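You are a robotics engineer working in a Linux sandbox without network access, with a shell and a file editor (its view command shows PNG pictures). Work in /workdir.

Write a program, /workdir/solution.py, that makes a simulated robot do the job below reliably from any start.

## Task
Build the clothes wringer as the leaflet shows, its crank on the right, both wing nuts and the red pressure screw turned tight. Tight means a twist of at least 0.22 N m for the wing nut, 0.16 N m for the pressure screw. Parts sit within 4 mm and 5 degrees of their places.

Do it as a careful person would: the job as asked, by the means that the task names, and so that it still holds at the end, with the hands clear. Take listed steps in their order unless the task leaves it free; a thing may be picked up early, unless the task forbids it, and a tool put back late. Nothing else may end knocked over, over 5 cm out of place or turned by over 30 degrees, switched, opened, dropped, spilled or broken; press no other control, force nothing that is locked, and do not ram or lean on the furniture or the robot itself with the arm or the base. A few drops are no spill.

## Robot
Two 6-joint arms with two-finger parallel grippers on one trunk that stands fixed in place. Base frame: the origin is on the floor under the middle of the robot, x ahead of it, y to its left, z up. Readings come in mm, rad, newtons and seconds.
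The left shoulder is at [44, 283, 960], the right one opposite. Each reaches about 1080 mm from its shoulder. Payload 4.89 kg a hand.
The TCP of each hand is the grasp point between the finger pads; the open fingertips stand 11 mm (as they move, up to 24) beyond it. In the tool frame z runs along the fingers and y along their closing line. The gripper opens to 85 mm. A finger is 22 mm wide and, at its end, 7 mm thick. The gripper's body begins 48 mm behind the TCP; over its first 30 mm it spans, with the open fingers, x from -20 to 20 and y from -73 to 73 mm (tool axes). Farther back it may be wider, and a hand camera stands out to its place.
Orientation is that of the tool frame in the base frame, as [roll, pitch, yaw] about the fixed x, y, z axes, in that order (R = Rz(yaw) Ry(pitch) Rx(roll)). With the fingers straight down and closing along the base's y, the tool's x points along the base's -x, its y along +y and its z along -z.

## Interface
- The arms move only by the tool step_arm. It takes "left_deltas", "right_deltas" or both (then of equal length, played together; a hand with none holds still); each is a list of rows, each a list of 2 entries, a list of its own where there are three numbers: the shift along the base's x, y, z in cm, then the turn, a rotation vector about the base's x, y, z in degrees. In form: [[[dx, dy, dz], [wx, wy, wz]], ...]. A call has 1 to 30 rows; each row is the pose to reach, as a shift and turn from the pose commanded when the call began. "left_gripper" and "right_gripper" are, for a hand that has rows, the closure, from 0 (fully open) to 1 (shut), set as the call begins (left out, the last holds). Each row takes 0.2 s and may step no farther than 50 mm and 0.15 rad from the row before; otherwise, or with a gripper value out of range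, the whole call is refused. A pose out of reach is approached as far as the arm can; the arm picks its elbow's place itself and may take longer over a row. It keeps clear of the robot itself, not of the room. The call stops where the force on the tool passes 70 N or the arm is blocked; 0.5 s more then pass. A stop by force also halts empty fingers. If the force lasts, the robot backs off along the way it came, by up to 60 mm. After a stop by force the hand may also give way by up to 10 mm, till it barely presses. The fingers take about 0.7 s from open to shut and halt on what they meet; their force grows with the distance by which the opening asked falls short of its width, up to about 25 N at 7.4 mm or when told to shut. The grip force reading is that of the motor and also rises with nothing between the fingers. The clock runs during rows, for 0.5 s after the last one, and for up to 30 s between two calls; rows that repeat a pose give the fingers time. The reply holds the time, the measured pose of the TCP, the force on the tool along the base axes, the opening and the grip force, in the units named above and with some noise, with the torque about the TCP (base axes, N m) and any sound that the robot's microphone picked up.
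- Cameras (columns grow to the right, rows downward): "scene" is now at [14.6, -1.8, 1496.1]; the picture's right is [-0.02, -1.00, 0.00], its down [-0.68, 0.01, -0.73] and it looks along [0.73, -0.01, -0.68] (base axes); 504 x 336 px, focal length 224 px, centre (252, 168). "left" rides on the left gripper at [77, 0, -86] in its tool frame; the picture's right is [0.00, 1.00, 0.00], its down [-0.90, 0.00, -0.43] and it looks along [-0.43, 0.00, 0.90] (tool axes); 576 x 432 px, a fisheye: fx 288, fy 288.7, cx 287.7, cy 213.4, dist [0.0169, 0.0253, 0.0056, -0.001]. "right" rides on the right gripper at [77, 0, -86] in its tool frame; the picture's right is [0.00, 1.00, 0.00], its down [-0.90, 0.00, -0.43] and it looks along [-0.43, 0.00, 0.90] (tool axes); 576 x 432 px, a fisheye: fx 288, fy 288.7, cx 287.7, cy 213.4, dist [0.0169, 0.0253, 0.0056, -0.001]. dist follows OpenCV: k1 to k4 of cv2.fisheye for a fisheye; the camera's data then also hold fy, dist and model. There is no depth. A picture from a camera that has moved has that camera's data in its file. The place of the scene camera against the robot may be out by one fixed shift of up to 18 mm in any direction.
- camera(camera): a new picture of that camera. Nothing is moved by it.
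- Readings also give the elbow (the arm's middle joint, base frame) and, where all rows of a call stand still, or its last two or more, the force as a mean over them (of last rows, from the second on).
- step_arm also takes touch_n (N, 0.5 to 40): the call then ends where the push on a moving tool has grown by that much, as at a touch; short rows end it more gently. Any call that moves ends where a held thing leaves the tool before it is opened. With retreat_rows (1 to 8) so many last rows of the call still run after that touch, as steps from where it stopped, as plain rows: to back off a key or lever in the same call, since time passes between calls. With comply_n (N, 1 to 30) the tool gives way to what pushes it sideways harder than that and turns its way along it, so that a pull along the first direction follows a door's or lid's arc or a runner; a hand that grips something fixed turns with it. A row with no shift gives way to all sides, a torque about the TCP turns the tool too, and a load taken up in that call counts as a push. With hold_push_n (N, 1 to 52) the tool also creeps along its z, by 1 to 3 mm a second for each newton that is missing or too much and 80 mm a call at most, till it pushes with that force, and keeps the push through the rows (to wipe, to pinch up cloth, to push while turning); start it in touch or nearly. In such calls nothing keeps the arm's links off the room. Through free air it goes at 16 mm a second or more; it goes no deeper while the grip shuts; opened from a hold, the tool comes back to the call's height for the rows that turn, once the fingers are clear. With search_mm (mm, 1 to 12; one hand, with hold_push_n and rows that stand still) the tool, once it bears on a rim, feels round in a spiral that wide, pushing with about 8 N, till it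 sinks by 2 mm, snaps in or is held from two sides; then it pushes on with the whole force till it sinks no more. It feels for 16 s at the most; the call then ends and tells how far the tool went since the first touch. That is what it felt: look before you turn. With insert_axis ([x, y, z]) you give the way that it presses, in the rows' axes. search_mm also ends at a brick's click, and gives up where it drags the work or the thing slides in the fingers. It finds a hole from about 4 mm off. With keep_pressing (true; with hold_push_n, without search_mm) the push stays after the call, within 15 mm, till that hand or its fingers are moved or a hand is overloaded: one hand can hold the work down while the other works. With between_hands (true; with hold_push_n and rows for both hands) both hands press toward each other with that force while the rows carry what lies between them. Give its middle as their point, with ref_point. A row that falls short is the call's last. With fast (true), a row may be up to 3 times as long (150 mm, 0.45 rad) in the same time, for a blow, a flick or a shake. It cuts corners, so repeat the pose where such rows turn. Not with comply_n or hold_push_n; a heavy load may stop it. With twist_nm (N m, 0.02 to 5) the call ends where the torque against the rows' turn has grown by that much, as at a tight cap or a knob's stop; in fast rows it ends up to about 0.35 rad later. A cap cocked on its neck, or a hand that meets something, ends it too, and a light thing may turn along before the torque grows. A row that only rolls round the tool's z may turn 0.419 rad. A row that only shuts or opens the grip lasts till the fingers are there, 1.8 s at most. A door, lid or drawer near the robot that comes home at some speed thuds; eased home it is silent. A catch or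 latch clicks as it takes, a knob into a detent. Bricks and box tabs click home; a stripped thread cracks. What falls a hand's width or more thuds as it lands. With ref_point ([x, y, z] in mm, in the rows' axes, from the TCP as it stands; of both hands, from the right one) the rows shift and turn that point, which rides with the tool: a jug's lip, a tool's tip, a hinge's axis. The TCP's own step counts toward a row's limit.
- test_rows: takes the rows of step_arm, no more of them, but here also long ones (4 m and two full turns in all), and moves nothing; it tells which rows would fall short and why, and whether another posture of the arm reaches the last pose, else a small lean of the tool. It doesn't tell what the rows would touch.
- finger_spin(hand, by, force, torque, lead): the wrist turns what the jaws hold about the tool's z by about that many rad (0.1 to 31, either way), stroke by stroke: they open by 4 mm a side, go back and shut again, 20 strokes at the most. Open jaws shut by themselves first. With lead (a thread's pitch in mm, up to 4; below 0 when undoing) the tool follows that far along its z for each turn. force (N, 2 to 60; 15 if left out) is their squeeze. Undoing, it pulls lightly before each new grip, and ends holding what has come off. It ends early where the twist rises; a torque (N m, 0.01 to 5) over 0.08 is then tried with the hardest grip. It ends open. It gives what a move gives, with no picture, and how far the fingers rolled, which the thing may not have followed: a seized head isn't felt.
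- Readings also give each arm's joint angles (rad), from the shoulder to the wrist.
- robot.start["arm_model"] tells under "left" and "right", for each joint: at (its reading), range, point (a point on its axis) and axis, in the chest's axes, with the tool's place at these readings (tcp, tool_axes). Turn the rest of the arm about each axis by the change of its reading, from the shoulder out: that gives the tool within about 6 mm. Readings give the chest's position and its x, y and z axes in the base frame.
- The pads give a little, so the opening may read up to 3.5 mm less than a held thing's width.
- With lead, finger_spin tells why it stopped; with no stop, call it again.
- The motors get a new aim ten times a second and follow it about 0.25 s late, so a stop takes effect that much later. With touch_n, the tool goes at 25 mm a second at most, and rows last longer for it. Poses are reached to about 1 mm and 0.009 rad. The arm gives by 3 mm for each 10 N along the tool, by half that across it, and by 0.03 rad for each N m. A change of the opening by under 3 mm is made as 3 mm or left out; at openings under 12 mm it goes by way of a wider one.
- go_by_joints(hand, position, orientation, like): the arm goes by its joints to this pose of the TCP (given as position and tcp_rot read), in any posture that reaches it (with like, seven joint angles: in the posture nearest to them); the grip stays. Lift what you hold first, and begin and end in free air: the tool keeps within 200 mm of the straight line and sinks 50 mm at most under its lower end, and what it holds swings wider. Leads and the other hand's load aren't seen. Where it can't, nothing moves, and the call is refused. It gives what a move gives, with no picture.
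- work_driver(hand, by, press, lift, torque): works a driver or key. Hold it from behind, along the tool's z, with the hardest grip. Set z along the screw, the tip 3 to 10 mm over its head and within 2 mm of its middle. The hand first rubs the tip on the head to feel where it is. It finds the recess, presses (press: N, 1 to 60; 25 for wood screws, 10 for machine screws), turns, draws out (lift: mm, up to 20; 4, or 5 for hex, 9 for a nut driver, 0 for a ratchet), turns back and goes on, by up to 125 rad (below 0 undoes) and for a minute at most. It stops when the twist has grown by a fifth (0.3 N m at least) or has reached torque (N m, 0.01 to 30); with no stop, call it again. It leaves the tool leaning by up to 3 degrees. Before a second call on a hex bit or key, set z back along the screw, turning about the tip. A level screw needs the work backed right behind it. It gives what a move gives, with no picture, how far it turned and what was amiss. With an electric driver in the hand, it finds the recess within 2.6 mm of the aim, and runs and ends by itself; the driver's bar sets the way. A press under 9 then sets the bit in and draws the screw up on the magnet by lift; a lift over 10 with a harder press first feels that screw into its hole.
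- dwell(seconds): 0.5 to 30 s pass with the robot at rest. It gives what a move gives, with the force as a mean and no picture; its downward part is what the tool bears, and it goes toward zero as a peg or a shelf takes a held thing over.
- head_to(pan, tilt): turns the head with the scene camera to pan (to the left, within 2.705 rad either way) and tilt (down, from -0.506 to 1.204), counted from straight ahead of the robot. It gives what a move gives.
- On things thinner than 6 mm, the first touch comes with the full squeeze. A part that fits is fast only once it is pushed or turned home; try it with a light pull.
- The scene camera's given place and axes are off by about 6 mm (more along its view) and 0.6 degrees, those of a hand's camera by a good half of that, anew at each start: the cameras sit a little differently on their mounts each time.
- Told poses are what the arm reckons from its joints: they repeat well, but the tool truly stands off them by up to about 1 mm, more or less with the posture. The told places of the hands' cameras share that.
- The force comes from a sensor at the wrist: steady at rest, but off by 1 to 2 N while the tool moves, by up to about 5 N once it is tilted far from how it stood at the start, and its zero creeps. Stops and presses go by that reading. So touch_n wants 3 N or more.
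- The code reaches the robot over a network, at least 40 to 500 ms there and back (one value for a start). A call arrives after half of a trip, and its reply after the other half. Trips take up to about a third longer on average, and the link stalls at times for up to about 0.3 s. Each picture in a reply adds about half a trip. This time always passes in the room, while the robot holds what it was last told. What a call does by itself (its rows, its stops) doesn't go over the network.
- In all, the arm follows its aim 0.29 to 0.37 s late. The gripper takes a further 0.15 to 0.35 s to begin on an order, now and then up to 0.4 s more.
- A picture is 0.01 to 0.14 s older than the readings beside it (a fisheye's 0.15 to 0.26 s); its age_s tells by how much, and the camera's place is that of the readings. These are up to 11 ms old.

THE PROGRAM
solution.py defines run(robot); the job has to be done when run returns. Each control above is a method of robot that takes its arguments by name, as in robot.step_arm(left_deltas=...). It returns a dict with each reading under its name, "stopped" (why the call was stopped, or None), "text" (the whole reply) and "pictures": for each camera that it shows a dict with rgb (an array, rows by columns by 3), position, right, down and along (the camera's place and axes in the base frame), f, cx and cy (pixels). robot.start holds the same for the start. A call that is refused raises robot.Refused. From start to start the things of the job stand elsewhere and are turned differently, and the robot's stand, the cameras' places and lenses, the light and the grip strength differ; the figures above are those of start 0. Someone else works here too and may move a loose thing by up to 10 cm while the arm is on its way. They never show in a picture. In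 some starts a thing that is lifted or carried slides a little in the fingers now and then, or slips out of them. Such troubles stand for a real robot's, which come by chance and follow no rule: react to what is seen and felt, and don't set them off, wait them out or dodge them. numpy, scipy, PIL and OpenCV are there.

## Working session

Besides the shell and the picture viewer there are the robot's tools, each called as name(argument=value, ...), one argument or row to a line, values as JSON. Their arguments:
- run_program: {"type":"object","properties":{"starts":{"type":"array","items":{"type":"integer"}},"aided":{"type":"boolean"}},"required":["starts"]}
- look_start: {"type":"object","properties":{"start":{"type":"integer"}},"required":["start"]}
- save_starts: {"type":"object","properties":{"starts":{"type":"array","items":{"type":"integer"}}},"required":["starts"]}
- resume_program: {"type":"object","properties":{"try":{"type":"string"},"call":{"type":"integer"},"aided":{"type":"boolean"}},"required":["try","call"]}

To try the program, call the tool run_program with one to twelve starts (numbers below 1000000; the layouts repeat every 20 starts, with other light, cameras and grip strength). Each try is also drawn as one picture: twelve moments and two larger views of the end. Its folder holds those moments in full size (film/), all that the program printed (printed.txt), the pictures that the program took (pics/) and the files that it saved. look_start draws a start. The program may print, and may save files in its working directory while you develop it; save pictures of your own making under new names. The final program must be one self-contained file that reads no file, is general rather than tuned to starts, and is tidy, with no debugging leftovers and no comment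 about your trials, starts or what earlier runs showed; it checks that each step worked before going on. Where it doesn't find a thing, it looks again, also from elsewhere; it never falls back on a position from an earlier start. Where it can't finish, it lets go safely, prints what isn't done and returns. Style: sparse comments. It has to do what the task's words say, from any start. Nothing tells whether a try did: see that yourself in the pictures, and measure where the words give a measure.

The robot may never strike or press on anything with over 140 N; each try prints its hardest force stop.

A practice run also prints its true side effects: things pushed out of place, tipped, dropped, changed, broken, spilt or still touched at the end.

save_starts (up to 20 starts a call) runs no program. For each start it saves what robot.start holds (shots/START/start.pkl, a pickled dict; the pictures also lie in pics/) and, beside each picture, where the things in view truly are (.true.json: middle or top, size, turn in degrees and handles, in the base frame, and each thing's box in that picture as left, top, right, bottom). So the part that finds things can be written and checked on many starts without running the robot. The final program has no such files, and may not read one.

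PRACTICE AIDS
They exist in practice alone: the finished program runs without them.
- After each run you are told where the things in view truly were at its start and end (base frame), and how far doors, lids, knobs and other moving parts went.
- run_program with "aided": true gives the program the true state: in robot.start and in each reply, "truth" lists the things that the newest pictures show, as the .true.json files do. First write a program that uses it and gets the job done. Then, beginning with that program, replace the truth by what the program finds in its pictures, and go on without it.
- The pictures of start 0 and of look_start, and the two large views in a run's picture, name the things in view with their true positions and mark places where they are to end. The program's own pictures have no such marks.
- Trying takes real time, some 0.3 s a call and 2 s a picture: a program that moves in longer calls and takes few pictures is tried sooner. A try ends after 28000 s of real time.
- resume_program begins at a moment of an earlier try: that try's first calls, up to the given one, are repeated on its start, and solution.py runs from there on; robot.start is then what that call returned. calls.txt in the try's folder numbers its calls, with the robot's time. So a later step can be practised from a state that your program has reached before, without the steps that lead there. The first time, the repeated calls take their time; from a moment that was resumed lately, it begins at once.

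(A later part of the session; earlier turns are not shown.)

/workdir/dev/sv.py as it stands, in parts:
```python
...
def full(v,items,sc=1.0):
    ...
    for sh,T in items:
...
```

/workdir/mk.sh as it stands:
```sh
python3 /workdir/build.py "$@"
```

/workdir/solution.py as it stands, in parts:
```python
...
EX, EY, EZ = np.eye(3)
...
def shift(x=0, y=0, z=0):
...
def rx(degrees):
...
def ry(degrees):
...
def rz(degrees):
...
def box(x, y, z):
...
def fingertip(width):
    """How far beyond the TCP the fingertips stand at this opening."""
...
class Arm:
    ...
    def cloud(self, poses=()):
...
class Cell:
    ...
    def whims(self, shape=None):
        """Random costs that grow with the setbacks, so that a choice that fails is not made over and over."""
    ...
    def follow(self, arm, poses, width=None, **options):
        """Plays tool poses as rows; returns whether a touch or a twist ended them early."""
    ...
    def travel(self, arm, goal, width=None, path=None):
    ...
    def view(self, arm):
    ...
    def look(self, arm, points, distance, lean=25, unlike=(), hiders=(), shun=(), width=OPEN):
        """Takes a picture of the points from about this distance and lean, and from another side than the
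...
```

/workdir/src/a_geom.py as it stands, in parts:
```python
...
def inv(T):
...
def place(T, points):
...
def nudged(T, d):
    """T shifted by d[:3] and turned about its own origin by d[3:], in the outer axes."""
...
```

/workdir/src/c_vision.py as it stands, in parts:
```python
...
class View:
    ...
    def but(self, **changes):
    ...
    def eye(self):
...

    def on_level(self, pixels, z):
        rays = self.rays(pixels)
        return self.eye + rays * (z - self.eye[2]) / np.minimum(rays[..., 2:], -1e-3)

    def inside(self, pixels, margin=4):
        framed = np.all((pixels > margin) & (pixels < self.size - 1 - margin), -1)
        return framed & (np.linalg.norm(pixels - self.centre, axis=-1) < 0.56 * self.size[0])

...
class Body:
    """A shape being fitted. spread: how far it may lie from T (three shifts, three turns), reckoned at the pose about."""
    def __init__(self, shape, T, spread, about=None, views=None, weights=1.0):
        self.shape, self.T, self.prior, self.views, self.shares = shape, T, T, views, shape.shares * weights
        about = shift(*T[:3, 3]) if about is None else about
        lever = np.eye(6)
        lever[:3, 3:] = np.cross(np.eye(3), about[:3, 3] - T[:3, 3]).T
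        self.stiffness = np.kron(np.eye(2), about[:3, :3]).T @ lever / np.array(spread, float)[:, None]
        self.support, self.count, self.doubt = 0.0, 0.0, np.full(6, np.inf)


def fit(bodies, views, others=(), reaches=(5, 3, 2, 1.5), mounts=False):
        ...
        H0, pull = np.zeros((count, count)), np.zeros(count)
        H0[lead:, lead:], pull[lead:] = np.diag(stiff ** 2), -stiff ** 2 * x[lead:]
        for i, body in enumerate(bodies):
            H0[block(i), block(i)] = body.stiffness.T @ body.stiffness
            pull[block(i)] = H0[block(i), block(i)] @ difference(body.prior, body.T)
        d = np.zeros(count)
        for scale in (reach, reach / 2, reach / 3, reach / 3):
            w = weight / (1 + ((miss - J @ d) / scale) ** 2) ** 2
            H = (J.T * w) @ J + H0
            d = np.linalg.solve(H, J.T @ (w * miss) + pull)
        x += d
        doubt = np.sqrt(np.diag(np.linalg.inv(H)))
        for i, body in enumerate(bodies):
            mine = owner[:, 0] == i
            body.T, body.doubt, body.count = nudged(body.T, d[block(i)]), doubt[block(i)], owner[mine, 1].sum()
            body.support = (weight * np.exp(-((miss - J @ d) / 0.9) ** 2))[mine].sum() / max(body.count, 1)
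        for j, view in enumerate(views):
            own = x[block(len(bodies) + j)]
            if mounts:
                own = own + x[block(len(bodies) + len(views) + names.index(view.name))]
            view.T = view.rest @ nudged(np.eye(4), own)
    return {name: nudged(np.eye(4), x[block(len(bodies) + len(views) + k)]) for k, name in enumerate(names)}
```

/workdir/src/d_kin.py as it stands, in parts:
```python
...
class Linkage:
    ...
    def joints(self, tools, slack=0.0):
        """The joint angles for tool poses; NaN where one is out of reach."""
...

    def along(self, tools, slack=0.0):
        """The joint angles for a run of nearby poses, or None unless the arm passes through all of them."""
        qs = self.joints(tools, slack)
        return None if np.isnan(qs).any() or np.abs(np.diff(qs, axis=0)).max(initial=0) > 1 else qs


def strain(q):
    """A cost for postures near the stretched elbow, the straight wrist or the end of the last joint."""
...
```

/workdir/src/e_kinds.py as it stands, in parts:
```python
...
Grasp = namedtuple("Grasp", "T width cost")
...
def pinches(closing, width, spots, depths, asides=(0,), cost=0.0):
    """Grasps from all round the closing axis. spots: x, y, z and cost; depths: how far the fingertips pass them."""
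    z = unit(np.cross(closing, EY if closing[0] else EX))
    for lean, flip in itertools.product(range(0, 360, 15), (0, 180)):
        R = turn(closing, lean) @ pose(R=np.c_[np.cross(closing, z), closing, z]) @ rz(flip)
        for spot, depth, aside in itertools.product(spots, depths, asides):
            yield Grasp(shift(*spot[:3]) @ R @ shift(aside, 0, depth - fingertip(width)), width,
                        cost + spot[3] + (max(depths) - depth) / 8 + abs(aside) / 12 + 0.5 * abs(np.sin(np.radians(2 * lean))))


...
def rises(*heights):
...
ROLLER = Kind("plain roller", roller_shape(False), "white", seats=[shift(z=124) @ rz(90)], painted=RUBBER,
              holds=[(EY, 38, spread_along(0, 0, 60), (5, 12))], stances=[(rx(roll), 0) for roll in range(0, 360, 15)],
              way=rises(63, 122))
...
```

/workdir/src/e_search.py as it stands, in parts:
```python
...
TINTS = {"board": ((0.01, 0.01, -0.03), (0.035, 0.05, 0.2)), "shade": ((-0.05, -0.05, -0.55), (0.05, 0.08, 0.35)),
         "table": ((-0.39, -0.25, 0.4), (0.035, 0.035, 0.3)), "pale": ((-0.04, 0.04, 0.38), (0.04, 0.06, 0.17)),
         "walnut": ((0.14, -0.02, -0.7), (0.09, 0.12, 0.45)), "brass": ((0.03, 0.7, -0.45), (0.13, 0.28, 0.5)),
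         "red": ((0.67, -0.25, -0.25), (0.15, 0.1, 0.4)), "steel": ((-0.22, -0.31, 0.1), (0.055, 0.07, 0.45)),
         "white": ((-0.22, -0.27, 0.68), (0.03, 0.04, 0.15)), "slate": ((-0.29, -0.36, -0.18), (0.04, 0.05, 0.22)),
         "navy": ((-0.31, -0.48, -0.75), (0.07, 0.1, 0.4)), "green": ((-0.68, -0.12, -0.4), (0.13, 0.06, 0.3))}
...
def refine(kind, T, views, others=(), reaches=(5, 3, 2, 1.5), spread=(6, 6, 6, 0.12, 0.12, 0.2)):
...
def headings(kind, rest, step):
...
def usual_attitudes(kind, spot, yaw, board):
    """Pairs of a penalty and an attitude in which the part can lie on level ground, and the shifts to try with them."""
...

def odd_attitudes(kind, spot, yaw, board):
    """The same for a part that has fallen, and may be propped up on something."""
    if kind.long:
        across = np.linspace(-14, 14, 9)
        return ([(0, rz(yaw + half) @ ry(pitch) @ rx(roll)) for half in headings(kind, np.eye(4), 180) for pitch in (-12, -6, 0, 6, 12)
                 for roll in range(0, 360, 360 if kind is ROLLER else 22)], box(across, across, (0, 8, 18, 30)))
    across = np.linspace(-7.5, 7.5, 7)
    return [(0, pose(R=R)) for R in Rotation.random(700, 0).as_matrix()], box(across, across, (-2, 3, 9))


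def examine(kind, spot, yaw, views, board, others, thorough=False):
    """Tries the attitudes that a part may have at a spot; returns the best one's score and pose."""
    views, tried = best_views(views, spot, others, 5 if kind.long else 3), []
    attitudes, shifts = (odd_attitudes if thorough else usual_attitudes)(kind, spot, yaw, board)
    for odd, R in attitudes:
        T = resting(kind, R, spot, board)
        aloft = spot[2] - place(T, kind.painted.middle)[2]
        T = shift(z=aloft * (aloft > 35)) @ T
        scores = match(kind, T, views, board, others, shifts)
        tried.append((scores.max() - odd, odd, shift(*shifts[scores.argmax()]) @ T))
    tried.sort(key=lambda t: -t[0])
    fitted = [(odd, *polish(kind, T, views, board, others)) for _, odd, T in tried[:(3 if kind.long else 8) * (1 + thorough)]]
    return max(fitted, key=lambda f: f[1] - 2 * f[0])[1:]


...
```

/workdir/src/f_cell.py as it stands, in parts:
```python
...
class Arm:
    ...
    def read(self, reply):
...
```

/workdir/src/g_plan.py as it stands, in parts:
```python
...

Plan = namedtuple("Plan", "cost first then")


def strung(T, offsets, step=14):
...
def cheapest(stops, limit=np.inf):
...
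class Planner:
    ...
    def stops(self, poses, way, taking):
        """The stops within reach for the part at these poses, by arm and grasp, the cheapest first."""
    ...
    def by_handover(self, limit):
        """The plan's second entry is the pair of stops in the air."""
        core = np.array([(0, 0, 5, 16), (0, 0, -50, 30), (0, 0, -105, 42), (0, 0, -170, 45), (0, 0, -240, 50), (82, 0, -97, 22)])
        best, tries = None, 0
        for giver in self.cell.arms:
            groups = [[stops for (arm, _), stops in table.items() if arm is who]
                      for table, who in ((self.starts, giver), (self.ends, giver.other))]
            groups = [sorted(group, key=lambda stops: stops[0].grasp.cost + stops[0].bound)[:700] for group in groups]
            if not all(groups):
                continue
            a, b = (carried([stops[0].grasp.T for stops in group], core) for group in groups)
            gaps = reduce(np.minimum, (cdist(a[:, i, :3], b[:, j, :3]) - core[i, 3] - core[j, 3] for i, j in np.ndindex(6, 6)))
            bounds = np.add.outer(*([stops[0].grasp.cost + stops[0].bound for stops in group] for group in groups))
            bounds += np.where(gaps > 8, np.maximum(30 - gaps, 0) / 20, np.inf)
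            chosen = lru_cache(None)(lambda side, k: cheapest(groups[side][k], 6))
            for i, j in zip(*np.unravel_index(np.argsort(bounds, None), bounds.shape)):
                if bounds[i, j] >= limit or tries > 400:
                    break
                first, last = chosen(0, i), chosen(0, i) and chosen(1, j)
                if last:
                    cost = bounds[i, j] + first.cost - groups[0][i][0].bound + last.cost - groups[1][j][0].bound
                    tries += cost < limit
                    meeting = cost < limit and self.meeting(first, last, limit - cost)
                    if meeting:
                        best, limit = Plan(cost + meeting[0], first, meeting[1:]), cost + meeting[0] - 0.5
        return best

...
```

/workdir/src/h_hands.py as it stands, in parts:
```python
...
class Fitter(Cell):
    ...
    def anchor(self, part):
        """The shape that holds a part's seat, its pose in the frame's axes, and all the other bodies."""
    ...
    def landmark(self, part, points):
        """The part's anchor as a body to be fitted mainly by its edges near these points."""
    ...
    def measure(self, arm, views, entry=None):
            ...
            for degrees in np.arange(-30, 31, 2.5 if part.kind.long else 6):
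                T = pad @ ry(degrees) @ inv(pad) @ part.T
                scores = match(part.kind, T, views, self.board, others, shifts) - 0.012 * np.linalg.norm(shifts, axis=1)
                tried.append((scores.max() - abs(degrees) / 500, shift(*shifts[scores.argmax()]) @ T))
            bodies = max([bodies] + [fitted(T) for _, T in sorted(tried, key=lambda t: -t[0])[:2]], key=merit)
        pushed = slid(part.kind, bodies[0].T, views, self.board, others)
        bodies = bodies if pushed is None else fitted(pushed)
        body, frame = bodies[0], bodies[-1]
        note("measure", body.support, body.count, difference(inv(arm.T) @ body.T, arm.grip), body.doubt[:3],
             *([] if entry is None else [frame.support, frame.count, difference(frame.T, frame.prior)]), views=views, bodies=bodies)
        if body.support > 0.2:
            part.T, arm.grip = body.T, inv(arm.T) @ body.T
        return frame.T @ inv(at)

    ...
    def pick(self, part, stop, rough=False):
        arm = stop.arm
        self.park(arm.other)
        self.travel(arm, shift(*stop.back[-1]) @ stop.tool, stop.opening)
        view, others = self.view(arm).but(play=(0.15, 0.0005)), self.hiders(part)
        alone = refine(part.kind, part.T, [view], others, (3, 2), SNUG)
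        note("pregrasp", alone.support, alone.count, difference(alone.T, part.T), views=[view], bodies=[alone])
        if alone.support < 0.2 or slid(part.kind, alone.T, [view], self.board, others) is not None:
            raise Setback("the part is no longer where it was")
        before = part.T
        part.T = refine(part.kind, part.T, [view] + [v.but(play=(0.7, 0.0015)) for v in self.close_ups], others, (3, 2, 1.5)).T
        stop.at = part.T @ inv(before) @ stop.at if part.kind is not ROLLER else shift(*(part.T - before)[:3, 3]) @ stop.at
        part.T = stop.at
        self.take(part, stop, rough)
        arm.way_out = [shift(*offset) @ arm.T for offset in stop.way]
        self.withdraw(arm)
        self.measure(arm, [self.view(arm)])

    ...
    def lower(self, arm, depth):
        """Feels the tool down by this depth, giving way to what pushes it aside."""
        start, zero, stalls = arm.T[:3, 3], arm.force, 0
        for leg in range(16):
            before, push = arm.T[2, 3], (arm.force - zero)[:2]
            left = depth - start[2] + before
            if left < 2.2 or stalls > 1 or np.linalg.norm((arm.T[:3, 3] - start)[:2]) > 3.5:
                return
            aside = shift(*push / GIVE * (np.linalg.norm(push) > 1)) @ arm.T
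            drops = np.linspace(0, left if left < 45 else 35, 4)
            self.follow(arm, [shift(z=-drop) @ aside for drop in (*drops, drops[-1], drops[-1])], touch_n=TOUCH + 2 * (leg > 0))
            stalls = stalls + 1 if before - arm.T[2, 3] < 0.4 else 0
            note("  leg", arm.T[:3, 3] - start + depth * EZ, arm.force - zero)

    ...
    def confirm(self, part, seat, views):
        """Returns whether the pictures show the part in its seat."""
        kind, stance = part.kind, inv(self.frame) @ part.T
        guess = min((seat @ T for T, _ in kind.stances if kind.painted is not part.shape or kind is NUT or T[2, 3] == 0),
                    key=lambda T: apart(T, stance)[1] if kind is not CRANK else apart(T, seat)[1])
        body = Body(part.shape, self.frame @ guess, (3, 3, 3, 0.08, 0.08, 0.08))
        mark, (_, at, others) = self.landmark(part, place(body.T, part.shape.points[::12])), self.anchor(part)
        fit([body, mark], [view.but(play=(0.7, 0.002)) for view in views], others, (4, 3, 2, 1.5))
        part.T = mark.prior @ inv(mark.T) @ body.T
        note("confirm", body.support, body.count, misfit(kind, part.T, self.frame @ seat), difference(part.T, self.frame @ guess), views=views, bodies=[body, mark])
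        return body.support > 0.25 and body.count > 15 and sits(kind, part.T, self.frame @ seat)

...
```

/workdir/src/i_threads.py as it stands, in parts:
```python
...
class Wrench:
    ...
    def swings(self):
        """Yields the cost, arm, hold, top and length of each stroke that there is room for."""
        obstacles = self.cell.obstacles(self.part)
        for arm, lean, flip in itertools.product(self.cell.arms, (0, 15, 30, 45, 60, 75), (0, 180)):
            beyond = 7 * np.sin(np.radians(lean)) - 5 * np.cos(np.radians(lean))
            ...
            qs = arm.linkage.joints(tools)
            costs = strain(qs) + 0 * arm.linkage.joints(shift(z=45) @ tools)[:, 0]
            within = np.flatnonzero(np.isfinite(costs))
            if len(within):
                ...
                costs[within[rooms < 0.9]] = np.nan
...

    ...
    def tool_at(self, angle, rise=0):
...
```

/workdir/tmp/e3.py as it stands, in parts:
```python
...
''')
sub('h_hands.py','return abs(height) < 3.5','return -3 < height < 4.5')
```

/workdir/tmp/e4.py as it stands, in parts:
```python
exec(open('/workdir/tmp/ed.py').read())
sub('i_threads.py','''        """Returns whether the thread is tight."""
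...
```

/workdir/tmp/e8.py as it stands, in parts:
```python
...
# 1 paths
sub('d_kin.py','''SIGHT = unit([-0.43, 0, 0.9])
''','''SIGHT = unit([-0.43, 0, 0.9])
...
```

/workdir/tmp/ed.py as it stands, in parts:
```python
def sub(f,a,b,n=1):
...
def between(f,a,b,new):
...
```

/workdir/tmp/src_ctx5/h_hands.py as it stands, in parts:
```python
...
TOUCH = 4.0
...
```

```bash
cd /workdir; export OMP_NUM_THREADS=1 OPENBLAS_NUM_THREADS=1; cat > tmp/e5.py <<'E'
exec(open('/workdir/tmp/ed.py').read())
between('c_vision.py','    def on_level(','    def inside(','')
sub('c_vision.py','self.support, self.count, self.doubt = 0.0, 0.0, np.full(6, np.inf)','self.support, self.count = 0.0, 0.0')
sub('c_vision.py','        doubt = np.sqrt(np.diag(np.linalg.inv(H)))\n','')
sub('c_vision.py','body.T, body.doubt, body.count = nudged(body.T, d[block(i)]), doubt[block(i)], owner[mine, 1].sum()','body.T, body.count = nudged(body.T, d[block(i)]), owner[mine, 1].sum()')
sub('c_vision.py','''            H = (J.T * w) @ J + H0
            d = np.linalg.solve(H, J.T @ (w * miss) + pull)
''','''            d = np.linalg.solve((J.T * w) @ J + H0, J.T @ (w * miss) + pull)
''')
sub('h_hands.py',', body.doubt[:3],',',')
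sub('h_hands.py','''mark, (_, at, others) = self.landmark(part, place(body.T, part.shape.points[::12])), self.anchor(part)''','''mark, others = self.landmark(part, place(body.T, part.shape.points[::12])), self.anchor(part)[2]''')
E
python3 tmp/e5.py; python3 final.py; awk 'length>126{print FILENAME":"FNR": "$0}' src/*.py | grep -v "note("
```

```text
lines 2243 longest 138 over 130: 12
unused spot in odd_attitudes
unused board in odd_attitudes
src/c_vision.py:8:     enlarged = lambda plane: cv2.GaussianBlur(cv2.resize(np.float32(plane), None, fx=2, fy=2, interpolation=cv2.INTER_CUBIC), (0, 0), 1.1)
src/e_kinds.py:47:                         cost + spot[3] + (max(depths) - depth) / 8 + abs(aside) / 12 + 0.5 * abs(np.sin(np.radians(2 * lean))))
src/e_kinds.py:85:     return [(EX, 25.2, spot, depths, asides), (EY, 25.7, spot, depths[2:], asides, 1), (EZ, 2 * z, spot, depths[2:], asides, 1)]
src/e_kinds.py:126:             holds=[(EY, 45.4, spread_along(-0.3, 4.4, 84), (2.5, 5, 8)), (EY, 10.5, spread_along(-17.7, 15, 93), (2, 4.5), (0,), 0.5),
src/e_search.py:23:             view.colours = {name: np.uint8(255 * np.minimum(likely[name] / (total - greys * (name == "steel")), 1)) for name in TINTS}
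src/e_search.py:140:     return sorted(views, key=lambda view: np.sum((view.eye - point) ** 2) ** 1.5 / max(view.eye[2] - point[2], 1) ** 0.5)[:count]
src/e_search.py:176:             attitudes += [(0.06 * (k > 0) + abs(roll) / 400, rz(yaw + half) @ rx(roll) @ rest) for half in headings(kind, rest, 180)
src/e_search.py:188:         return ([(0, rz(yaw + half) @ ry(pitch) @ rx(roll)) for half in headings(kind, np.eye(4), 180) for pitch in (-12, -6, 0, 6, 12)
src/g_plan.py:97:             bounds = np.array([[cost] for _, cost in poses]) + strain(qs) + 0 * arm.linkage.joints(shift(*way[-1]) @ tools)[..., 0]
src/g_plan.py:101:                 bounds += 1.5 * near * (tools[..., :3, 2] @ miss[:3, 2] > 0.97) * (np.abs(tools[..., :3, 1] @ miss[:3, 1]) > 0.9)
src/g_plan.py:128:         core = np.array([(0, 0, 5, 16), (0, 0, -50, 30), (0, 0, -105, 42), (0, 0, -170, 45), (0, 0, -240, 50), (82, 0, -97, 22)])
src/g_plan.py:137:             gaps = reduce(np.minimum, (cdist(a[:, i, :3], b[:, j, :3]) - core[i, 3] - core[j, 3] for i, j in np.ndindex(6, 6)))
src/g_plan.py:244:         return cheapest(sorted((stop for stop, in self.stops([(at, 0)], rises(35), False).values()), key=lambda stop: stop.bound))
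src/h_hands.py:155:         """Finds how the part lies in the fingers. With the points of an entry, returns the frame's pose as this arm meets it there."""
src/h_hands.py:161:             bodies = [Body(part.shape, T, (2, 0.5, 2, cant, 0.08, cant), pad)] + ([] if entry is None else [self.landmark(part, entry)])
src/h_hands.py:183:              *([] if entry is None else [frame.support, frame.count, difference(frame.T, frame.prior)]), views=views, bodies=bodies)
src/h_hands.py:228:         part.T = refine(part.kind, part.T, [view] + [v.but(play=(0.7, 0.0015)) for v in self.close_ups], others, (3, 2, 1.5)).T
src/h_hands.py:266:             self.follow(arm, [shift(z=-drop) @ aside for drop in (*drops, drops[-1], drops[-1])], touch_n=TOUCH + 2 * (leg > 0))
src/h_hands.py:285:             return views + [self.look(arm.other, entry, 260 if kind.long else 170, 65, views, hiders, swept) or self.view(arm.other)]
src/i_threads.py:11:     runs free, in one short pull once it is stiff. The side forces tell it where to grip (centre) and what to turn about (axis)."""
src/i_threads.py:40:                     cost = costs[run].max() + 12 / length + jump + np.abs(qs[run, 5]).max() / 10 + lean / 150 + self.cell.whims() / 2
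src/i_threads.py:196:         swept = [arm.cloud([wrench.tool_at(angle, rise) for angle in np.linspace(wrench.end, wrench.top, 7) for rise in (0, 45)])]
src/i_threads.py:226:         print(f"The {kind.name} is in place" + (f" and has borne a twist of {part.twist:.2f} N m or more." if kind.thread else "."))
```

```bash
cd /workdir; export OMP_NUM_THREADS=1 OPENBLAS_NUM_THREADS=1; cp solution.py tmp/before_wrap.py; cat > tmp/e6.py <<'E'
exec(open('/workdir/tmp/ed.py').read())
sub('c_vision.py','''    enlarged = lambda plane: cv2.GaussianBlur(cv2.resize(np.float32(plane), None, fx=2, fy=2, interpolation=cv2.INTER_CUBIC), (0, 0), 1.1)
''','''    def enlarged(plane):
        return cv2.GaussianBlur(cv2.resize(np.float32(plane), None, fx=2, fy=2, interpolation=cv2.INTER_CUBIC), (0, 0), 1.1)

''')
sub('e_kinds.py','''            yield Grasp(shift(*spot[:3]) @ R @ shift(aside, 0, depth - fingertip(width)), width,
                        cost + spot[3] + (max(depths) - depth) / 8 + abs(aside) / 12 + 0.5 * abs(np.sin(np.radians(2 * lean))))
''','''            weakness = (max(depths) - depth) / 8 + abs(aside) / 12 + 0.5 * abs(np.sin(np.radians(2 * lean)))
            yield Grasp(shift(*spot[:3]) @ R @ shift(aside, 0, depth - fingertip(width)), width, cost + spot[3] + weakness)
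''')
sub('e_kinds.py','''(EY, 25.7, spot, depths[2:], asides, 1), (EZ,''','''(EY, 25.7, spot, depths[2:], asides, 1),
            (EZ,''')
sub('e_kinds.py','''(2.5, 5, 8)), (EY, 10.5,''','''(2.5, 5, 8)),
                   (EY, 10.5,''')
sub('e_search.py','''(name == "steel")), 1)) for name in TINTS}''','''(name == "steel")), 1))
                            for name in TINTS}''')
sub('e_search.py','''    return sorted(views, key=lambda view: np.sum((view.eye - point) ** 2) ** 1.5 / max(view.eye[2] - point[2], 1) ** 0.5)[:count]
''','''    views.sort(key=lambda view: np.linalg.norm(view.eye - point) ** 3 / max(view.eye[2] - point[2], 1) ** 0.5)
    return views[:count]
''')
sub('e_search.py','''@ rest) for half in headings(kind, rest, 180)
                          for roll in''','''@ rest)
                          for half in headings(kind, rest, 180) for roll in''')
sub('e_search.py','''        return ([(0, rz(yaw + half) @ ry(pitch) @ rx(roll)) for half in headings(kind, np.eye(4), 180) for pitch in (-12, -6, 0, 6, 12)
                 for roll in range(0, 360, 360 if kind is ROLLER else 22)], box(across, across, (0, 8, 18, 30)))
''','''        attitudes = [(0, rz(yaw + half) @ ry(pitch) @ rx(roll)) for half in headings(kind, np.eye(4), 180)
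                     for pitch in (-12, -6, 0, 6, 12) for roll in range(0, 360, 360 if kind is ROLLER else 22)]
        return attitudes, box(across, across, (0, 8, 18, 30))
''')
sub('e_search.py','def odd_attitudes(kind, spot, yaw, board):','def odd_attitudes(kind, yaw):')
sub('e_search.py','(odd_attitudes if thorough else usual_attitudes)(kind, spot, yaw, board)','odd_attitudes(kind, yaw) if thorough else usual_attitudes(kind, spot, yaw, board)')
sub('d_kin.py','''    def along(self, tools''','''    def reaches(self, tools):
        return np.isfinite(self.joints(tools)[..., 0])

    def along(self, tools''')
sub('g_plan.py','''            bounds = np.array([[cost] for _, cost in poses]) + strain(qs) + 0 * arm.linkage.joints(shift(*way[-1]) @ tools)[..., 0]
            bounds += np.where(tools[..., 2, 2] > 0.3, np.nan, self.cell.whims(len(grasps)) / 2)
''','''            bounds = np.array([[cost] for _, cost in poses]) + strain(qs) + self.cell.whims(len(grasps)) / 2
            bounds[(tools[..., 2, 2] > 0.3) | ~arm.linkage.reaches(shift(*way[-1]) @ tools)] = np.nan
''')
sub('g_plan.py','''                bounds += 1.5 * near * (tools[..., :3, 2] @ miss[:3, 2] > 0.97) * (np.abs(tools[..., :3, 1] @ miss[:3, 1]) > 0.9)
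''','''                alike = (tools[..., :3, 2] @ miss[:3, 2] > 0.97) & (np.abs(tools[..., :3, 1] @ miss[:3, 1]) > 0.9)
                bounds += 1.5 * (near & alike)
''')
sub('g_plan.py','''        core = np.array([(0, 0, 5, 16), (0, 0, -50, 30), (0, 0, -105, 42), (0, 0, -170, 45), (0, 0, -240, 50), (82, 0, -97, 22)])
''','')
sub('g_plan.py','''Plan = namedtuple("Plan", "cost first then")
''','''Plan = namedtuple("Plan", "cost first then")
ROUGH_HAND = np.array([(0, 0, 5, 16), (0, 0, -50, 30), (0, 0, -105, 42), (0, 0, -170, 45), (0, 0, -240, 50), (82, 0, -97, 22)])
'''.replace('(0, 0, -170, 45), ','(0, 0, -170, 45),\n                       '))
sub('g_plan.py','for stops in group], core) for group','for stops in group], ROUGH_HAND) for group')
sub('g_plan.py','''            gaps = reduce(np.minimum, (cdist(a[:, i, :3], b[:, j, :3]) - core[i, 3] - core[j, 3] for i, j in np.ndindex(6, 6)))
''','''            gaps = reduce(np.minimum, (cdist(a[:, i, :3], b[:, j, :3]) - a[0, i, 3] - b[0, j, 3] for i, j in np.ndindex(6, 6)))
'''.replace(' for i, j in np.ndindex','\n                                       for i, j in np.ndindex'))
sub('g_plan.py','''        return cheapest(sorted((stop for stop, in self.stops([(at, 0)], rises(35), False).values()), key=lambda stop: stop.bound))
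''','''        stops = [stops[0] for stops in self.stops([(at, 0)], rises(35), False).values()]
        return cheapest(sorted(stops, key=lambda stop: stop.bound))
''')
sub('h_hands.py','''With the points of an entry, returns the frame's pose as this arm meets it there."""''','''With the points of an entry,
        returns the frame's pose as this arm meets it there."""''')
sub('h_hands.py','''            bodies = [Body(part.shape, T, (2, 0.5, 2, cant, 0.08, cant), pad)] + ([] if entry is None else [self.landmark(part, entry)])
''','''            bodies = [Body(part.shape, T, (2, 0.5, 2, cant, 0.08, cant), pad)]
            bodies += [] if entry is None else [self.landmark(part, entry)]
''')
sub('h_hands.py','''        before = part.T
        part.T = refine(part.kind, part.T, [view] + [v.but(play=(0.7, 0.0015)) for v in self.close_ups], others, (3, 2, 1.5)).T
''','''        before, views = part.T, [view] + [earlier.but(play=(0.7, 0.0015)) for earlier in self.close_ups]
        part.T = refine(part.kind, part.T, views, others, (3, 2, 1.5)).T
''')
sub('h_hands.py','''            drops = np.linspace(0, left if left < 45 else 35, 4)
            self.follow(arm, [shift(z=-drop) @ aside for drop in (*drops, drops[-1], drops[-1])], touch_n=TOUCH + 2 * (leg > 0))
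''','''            poses = [shift(z=-drop) @ aside for drop in np.linspace(0, left if left < 45 else 35, 4)]
            self.follow(arm, poses + poses[-1:] * 2, touch_n=TOUCH + 2 * (leg > 0))
''')
sub('h_hands.py','''            return views + [self.look(arm.other, entry, 260 if kind.long else 170, 65, views, hiders, swept) or self.view(arm.other)]
''','''            view = self.look(arm.other, entry, 260 if kind.long else 170, 65, views, hiders, swept)
            return views + [view or self.view(arm.other)]
''')
sub('i_threads.py','''    runs free, in one short pull once it is stiff. The side forces tell it where to grip (centre) and what to turn about (axis)."""''','''    runs free, in one short pull once it is stiff. The side forces tell it where to grip (centre) and what to turn
    about (axis)."""''')
sub('i_threads.py','''            costs = strain(qs) + 0 * arm.linkage.joints(shift(z=45) @ tools)[:, 0]
''','''            costs = np.where(arm.linkage.reaches(shift(z=45) @ tools), strain(qs), np.nan)
''')
sub('i_threads.py','''/ 10 + lean / 150 + self.cell.whims() / 2
''','''/ 10 + lean / 150
                    cost += self.cell.whims() / 2
''')
sub('i_threads.py','''        swept = [arm.cloud([wrench.tool_at(angle, rise) for angle in np.linspace(wrench.end, wrench.top, 7) for rise in (0, 45)])]
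''','''        angles = np.linspace(wrench.end, wrench.top, 7)
        swept = [arm.cloud([wrench.tool_at(angle, rise) for angle in angles for rise in (0, 45)])]
''')
sub('i_threads.py','''        print(f"The {kind.name} is in place" + (f" and has borne a twist of {part.twist:.2f} N m or more." if kind.thread else "."))
''','''        tightness = f" and has borne a twist of {part.twist:.2f} N m or more" if kind.thread else ""
        print(f"The {kind.name} is in place{tightness}.")
''')
E
python3 tmp/e6.py; python3 final.py; awk 'length>125{print FILENAME":"FNR": "length}' src/*.py | wc -l; ./mk.sh; cat tmp/t5.py; cat tmp/t6.py | head -30; sed -n 1,40p dev/fake.py 2>/dev/null || ls tmp/fake.py
```

```text
lines 2264 longest 127 over 130: 0
11
from p1 import *
import solution as S, os
os.chdir('/workdir/tmp')
def build(n,F,upto=12):
    c0=cell_of(n); c=S.Builder(S.Counted(F(n,S))); c.frame,c.board=c0.frame,c0.board; S.NOW[:]='wing nut',c
    for kind in S.LEAFLET:
        for k,seat in enumerate(kind.seats):
            p=S.Part(kind); c.parts.append(p)
            if len(c.parts)<=upto: p.T=c.frame@seat; p.seat=seat
            else: p.T=[q.T for q in c0.parts if q.kind.name==kind.name][k]
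    return c
if __name__=='__main__':
  class F(fake.Fake):
    turned=0
    def step_arm(s,**a):
        y={h:s.r[h+'_tcp_rot'] for h in('left','right')}; r=fake.Fake.step_arm(s,**a)
        for h in('left','right'):
            r[h+'_gripper_width']=max(r[h+'_gripper_width'],15); shut=r[h+'_gripper_width']<16
            if shut: s.turned-=np.degrees((Rotation.from_euler('xyz',r[h+'_tcp_rot'])*Rotation.from_euler('xyz',y[h]).inv()).as_rotvec()[2])
            r[h+'_wrist_torque']=[0,0,shut*min(0.03+max(0,s.turned-2160)*0.011,0.9)]
            if shut and 'twist_nm' in a and s.turned>2175: r['stopped']='asked'
        return r
  for n in range(20):
    c=build(n,F); out=[]
    for k in (9,10,11):
        try: w=S.Wrench(c,c.parts[k]); out.append('%s%.0f/%d'%(w.arm.name[0],slope(w.hold[:3,2],-EZ),w.length))
        except S.Setback: out.append('NONE')
    print(n,*out,end=' | ')
  print()
  for n,k in ((11,3),(5,8),(11,9)):
    c=build(n,F,k); S.LOG.clear(); p=c.parts[k]; c.refind_frame=lambda:0
    for a in c.arms: c.park(a)
    how,pl=S.Planner(c,p).plan(p.kind.seats[0]); arm=pl.first.arm; c.travel(arm,S.shift(z=55)@pl.first.tool); arm.load,arm.grip=p,S.inv(pl.first.grasp.T); c.follow(arm,[arm.T],pl.first.grasp.width)
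    c.measure(arm,[c.view(arm)]); arm.grip=S.inv(pl.first.grasp.T); p.T=arm.T@arm.grip; c.measure=lambda *a:c.frame
    for _ in range(2):
        if arm.load:
            try: c.step(p.kind,p.kind.seats[0])
            except S.Setback as e: print('SB',e)
    print(*[l[:90] for l in S.LOG[-4:]],sep='\n')
  c=build(11,F,11); S.LOG.clear()
  for a in c.arms: c.park(a)
  t=time.time()
  try: c.find(S.SCREW,S.SCREW.seats[0])
  except S.Setback as e: print('SB',e)
  print(time.time()-t,*[l[:90] for l in S.LOG[-3:]],sep='\n')
from t5 import *
import sys
rng=np.random.default_rng(1)
class F(fake.Fake):
    """a nut with wings"""
    wings=0; turned=0; stiff_at=2160; cmd=85; core=15; span=38; rate=0.016; hand=None
    def res(s): return max(0,s.turned-s.stiff_at)*s.rate
    def move(s,d): s.turned+=d; s.wings-=d
    def step_arm(s,**a):
        h=[h for h in('left','right') if h+'_deltas' in a][0]
        head=lambda r:S.heading(S.pose(R=Rotation.from_euler('xyz',r[h+'_tcp_rot']).as_matrix())@S.rx(180)@S.pose(R=np.eye(3)))
        def hd(r):
            y=Rotation.from_euler('xyz',r[h+'_tcp_rot']).as_matrix()[:,1]; return np.degrees(np.arctan2(y[1],y[0]))-90
        a0=hd(s.r); r=fake.Fake.step_arm(s,**a); a1=hd(r); tq=0
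        if h+'_gripper' in a: s.cmd=85.3*(1-a[h+'_gripper'])
        if s.cmd<s.span+0.5:
            lead=lambda x:(s.wings-x+60)%180-60
            wid=lambda l:max(s.core,min(s.span*abs(np.sin(np.radians(l)))+4*abs(np.cos(np.radians(l))),s.span) if abs(l)>55 else s.core+(abs(l)-27)*0.65)
            ang=a0; total=(a0-a1+90)%360-90
            def close():
                while abs(lead(ang))<55 and wid(lead(ang))>max(s.cmd,s.core) and (s.res()<0.3 or lead(ang)<0): s.move(np.sign(lead(ang))*0.5)
            close(); base=min(s.res(),0.3)*(26<lead(ang)<55); tq=base
            for k in range(int(round(total*2))):
                l=lead(ang); cap=0.7 if 26.5<l<55 else 0.11 if l<27 else max(0.15+(90-l)*0.009,0.05)
                if wid(l)<s.cmd: cap=-1
                ang-=0.5
                if s.res()<cap: s.move(0.5)
                tq=min(s.res(),max(cap,0))
                if 'twist_nm' in a and tq-base>a['twist_nm']:
                    r['stopped']='asked'; R=Rotation.from_rotvec([0,0,np.radians(ang-a1)]); r[h+'_tcp_rot']=(R*Rotation.from_euler('xyz',r[h+'_tcp_rot'])).as_euler('xyz'); break
import pickle,sys,json,numpy as np
from scipy.spatial.transform import Rotation
sys.path[:0]=['/workdir']
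import truth
class Fake:
    """kinematic stand-in for the robot: moves exactly, returns the start pictures"""
    class Refused(Exception): pass
    def __init__(s,n,K):
        s.start=pickle.load(open(f'/workdir/shots/{n}/start.pkl','rb')); s.r=dict(s.start); s.K=K; s.truth=truth.things(n); s.t=0
        s.L={h:K.Linkage(k,np.array([60,420*k,960.])) for h,k in (('left',1),('right',-1))}
    def step_arm(s,**a):
        K=s.K; s.r=r=dict(s.r); r['stopped']=None; r['text']=''
        for h in ('left','right'):
            if h+'_deltas' in a:
                T0=K.pose(r[h+'_position'],Rotation.from_euler('xyz',r[h+'_tcp_rot']).as_matrix()); P=T0
                for d,w in a[h+'_deltas']:
                    T=K.nudged(T0,np.r_[np.array(d)*10,np.radians(w)]); mm,dg=K.apart(T,P); assert mm<=50 and np.radians(dg)<=0.15,(mm,dg); P=T
                    q=s.L[h].joints(T,0.2); assert q is not None,T
                r[h+'_position']=T[:3,3]; r[h+'_tcp_rot']=Rotation.from_matrix(T[:3,:3]).as_euler('xyz'); r[h+'_joint angles']=np.insert(q,2,0)
                if h+'_gripper' in a: r[h+'_gripper_width']=85.3*(1-a[h+'_gripper'])
                s.t+=0.2*len(a[h+'_deltas'])+0.8
        return r
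    def camera(s,camera):
        r=dict(s.r); p=dict(s.start['pictures'][camera]); K=s.K
        T=lambda r:K.pose(r[camera+'_position'],Rotation.from_euler('xyz',r[camera+'_tcp_rot']).as_matrix())
        D=T(r)@K.inv(T(s.start)); p['position']=K.place(D,p['position'])
        for k in ('right','down','along'): p[k]=D[:3,:3]@p[k]
        r['pictures']={camera:p}; r['truth']=s.truth; s.t+=0.3
        return r
```

```bash
cd /workdir/tmp; export OMP_NUM_THREADS=1 OPENBLAS_NUM_THREADS=1; (timeout 550 python3 t5.py > o1.txt 2>&1 & timeout 550 python3 p1.py 3 12 > o2.txt 2>&1; wait); cut -c1-900 o1.txt; cut -c1-400 o2.txt; cd ..
```

```text
0 l0/180 r0/180 l15/90 | 1 l30/90 r30/90 r45/90 | 2 l0/180 r0/180 l0/180 | 3 l0/180 r15/90 l15/90 | 4 l30/90 r30/90 r45/90 | 5 r60/90 r45/90 r45/90 | 6 l0/180 r0/180 l15/90 | 7 l15/90 r45/90 l30/90 | 8 l30/90 r45/90 l45/90 | 9 l0/180 r0/180 r0/180 | 10 l15/90 r60/90 l30/90 | 11 l15/90 r45/90 l45/90 | 12 l0/180 r15/90 l0/180 | 13 l15/90 r15/90 l30/90 | 14 l0/180 r0/180 r15/90 | 15 l0/180 r0/180 l0/180 | 16 l0/180 r0/180 r15/90 | 17 l0/180 r0/180 r0/180 | 18 l0/180 r15/90 l15/90 | 19 l30/90 r30/90 l45/90 | 
22 0s   leg (0.0 0.0 32.5) (0.0 0.0 0.0)
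23 0s   leg (0.0 0.0 0.0) (0.0 0.0 0.0)
23 0s descend -1.50
28 0s confirm 0.07 331.77 (2.4 1.5) (2.2 -0.5 -0.6 -0.2 -1.1 1.5) #1
SB the fingers missed the part
SB there is no free way for the arm
33 0s measure 0.10 123.00 (12.6 -0.1 -0.1 0.2 1.4 -0.1) #2
33 0s plan top bar hand (3.3 left 0.3)
40 0s grip 15.00 20 (0.0 0.0 0.0)
41 0s plan top bar hand (3.1 left 59.9)
50 0s frame 0.05 196.45 (-0.5 0.8 0.0 -0.0 -0.0 -0.1)
62 0s   leg (0.0 0.0 0.0) (0.0 0.0 0.0)
62 0s descend -1.50
66 0s confirm 0.11 179.02 (2.2 1.6) (2.0 0.7 -0.5 -1.6 -0.2 -1.5) #4
SB the pressure screw is nowhere to be seen
278.9684889316559
172 0s close pressure screw 0.19 (67.3 124.8) (136.6 -167.4 16.0) 96.44
194 0s stock top bar (0.4) ((-97.2 -494.5 2.8)) T194:(-215 25 5)/93.0 194:(-186 -74 6)/166
194 0s stock pressure screw (0.2) ((151.6 -237.9 38.3)) T194:(-215 25 5)/93.0 194:(-186 -7
3 dr:S1.0 l14>l15 | wo:S1.2 l59>l60 | wo:S2.5 l30>l30 | cr:S0.7 r10>r60 | pl:S0.3 l1>l15 | br:S2.3 l30>l30 | br:S2.0 r16>r15 | le:S0.7 r30>r30 | to:S1.4 l12>l15 | wi:S2.9 r22>r90 | wi:S3.3 l26>l90 | pr:S1.7 r1>r90 | fe:H2.9 r1>r0l63
12 dr:S1.1 l15>l15 | wo:S1.3 l27>l45 | wo:S1.1 r60>r60 | cr:S0.5 l9>l70 | pl:S0.2 l7>l15 | br:S3.9 l29>l30 | br:S2.1 r39>r15 | le:S0.6 l15>l15 | to:S0.5 l1>l0 | wi:B3.3 l24>l25 9s | wi:S2.8 r26>r90 | pr:S3.4 l9>l90 | fe:H3.1 r6>r0l62
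```

```bash
cd /workdir && ls && ls runs | tail -15 && cat final.py && wc -l src/*.py
```

```text
build.py
dev
final.py
kin.py
mk.sh
pics
runs
shots
solution.py
src
start0
tmp
tool.py
truth.py
up.py
025_start47
025_start50
025_start56
026_start60
026_start61
026_start62
026_start64
026_start65
026_start66
026_start67
026_start68
026_start70
026_start71
026_start76
026_start79
# final.py -> solution.py without the development notes
import ast,glob,re
src=''.join(open(f).read() for f in sorted(glob.glob('/workdir/src/*.py'))); lines=src.split('\n'); drop=set()
for n in ast.walk(ast.parse(src)):
    if isinstance(n,ast.Expr):
        v=n.value.body if isinstance(n.value,ast.IfExp) else n.value
        if isinstance(v,ast.Call) and getattr(v.func,'id','')=='note': drop|=set(range(n.lineno-1,n.end_lineno))
out='\n'.join(l for k,l in enumerate(lines) if k not in drop); tree=ast.parse(out); assert 'note(' not in out
open('/workdir/solution.py','w').write(out)
words=re.findall(r'\w+',re.sub(r'""".*?"""|#[^\n]*','',out,flags=re.S))
print('lines',out.count('\n'),'longest',max(map(len,out.split('\n'))),'over 130:',sum(len(l)>130 for l in out.split('\n')))
for f in ast.walk(tree):
    if isinstance(f,(ast.FunctionDef,ast.ClassDef)) and words.count(f.name)<2 and f.name!='run': print('unused def',f.name)
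    if isinstance(f,ast.Attribute) and isinstance(f.ctx,ast.Store) and not any(isinstance(g,ast.Attribute) and g.attr==f.attr and isinstance(g.ctx,ast.Load) for g in ast.walk(tree)): print('unread attribute',f.attr,f.lineno)
    if isinstance(f,ast.FunctionDef):
        names=[n for n in ast.walk(f) if isinstance(n,ast.Name)]; loaded={n.id for n in names if isinstance(n.ctx,ast.Load)}
        for x in {n.id for n in names if isinstance(n.ctx,ast.Store)}|{a.arg for a in f.args.args}:
            if x not in loaded and x not in('_','self'): print('unused',x,'in',f.name)
for n in tree.body:
    for x in [t.id for t in ast.walk(n) if isinstance(t,ast.Name) and isinstance(t.ctx,ast.Store)] if isinstance(n,ast.Assign) else [a.asname or a.name for a in n.names] if isinstance(n,(ast.Import,ast.ImportFrom)) else []:
        if words.count(x)<2: print('unused global',x)
   188 src/a_geom.py
   142 src/b_shapes.py
   206 src/c_vision.py
   158 src/d_kin.py
   131 src/e_kinds.py
   291 src/e_search.py
   214 src/f_cell.py
   265 src/g_plan.py
   416 src/h_hands.py
   263 src/i_threads.py
    16 src/j_run.py
  2290 total
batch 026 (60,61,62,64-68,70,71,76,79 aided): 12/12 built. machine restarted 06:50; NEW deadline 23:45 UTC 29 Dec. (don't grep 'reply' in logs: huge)
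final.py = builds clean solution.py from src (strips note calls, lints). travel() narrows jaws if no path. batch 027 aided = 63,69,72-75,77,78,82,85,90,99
```

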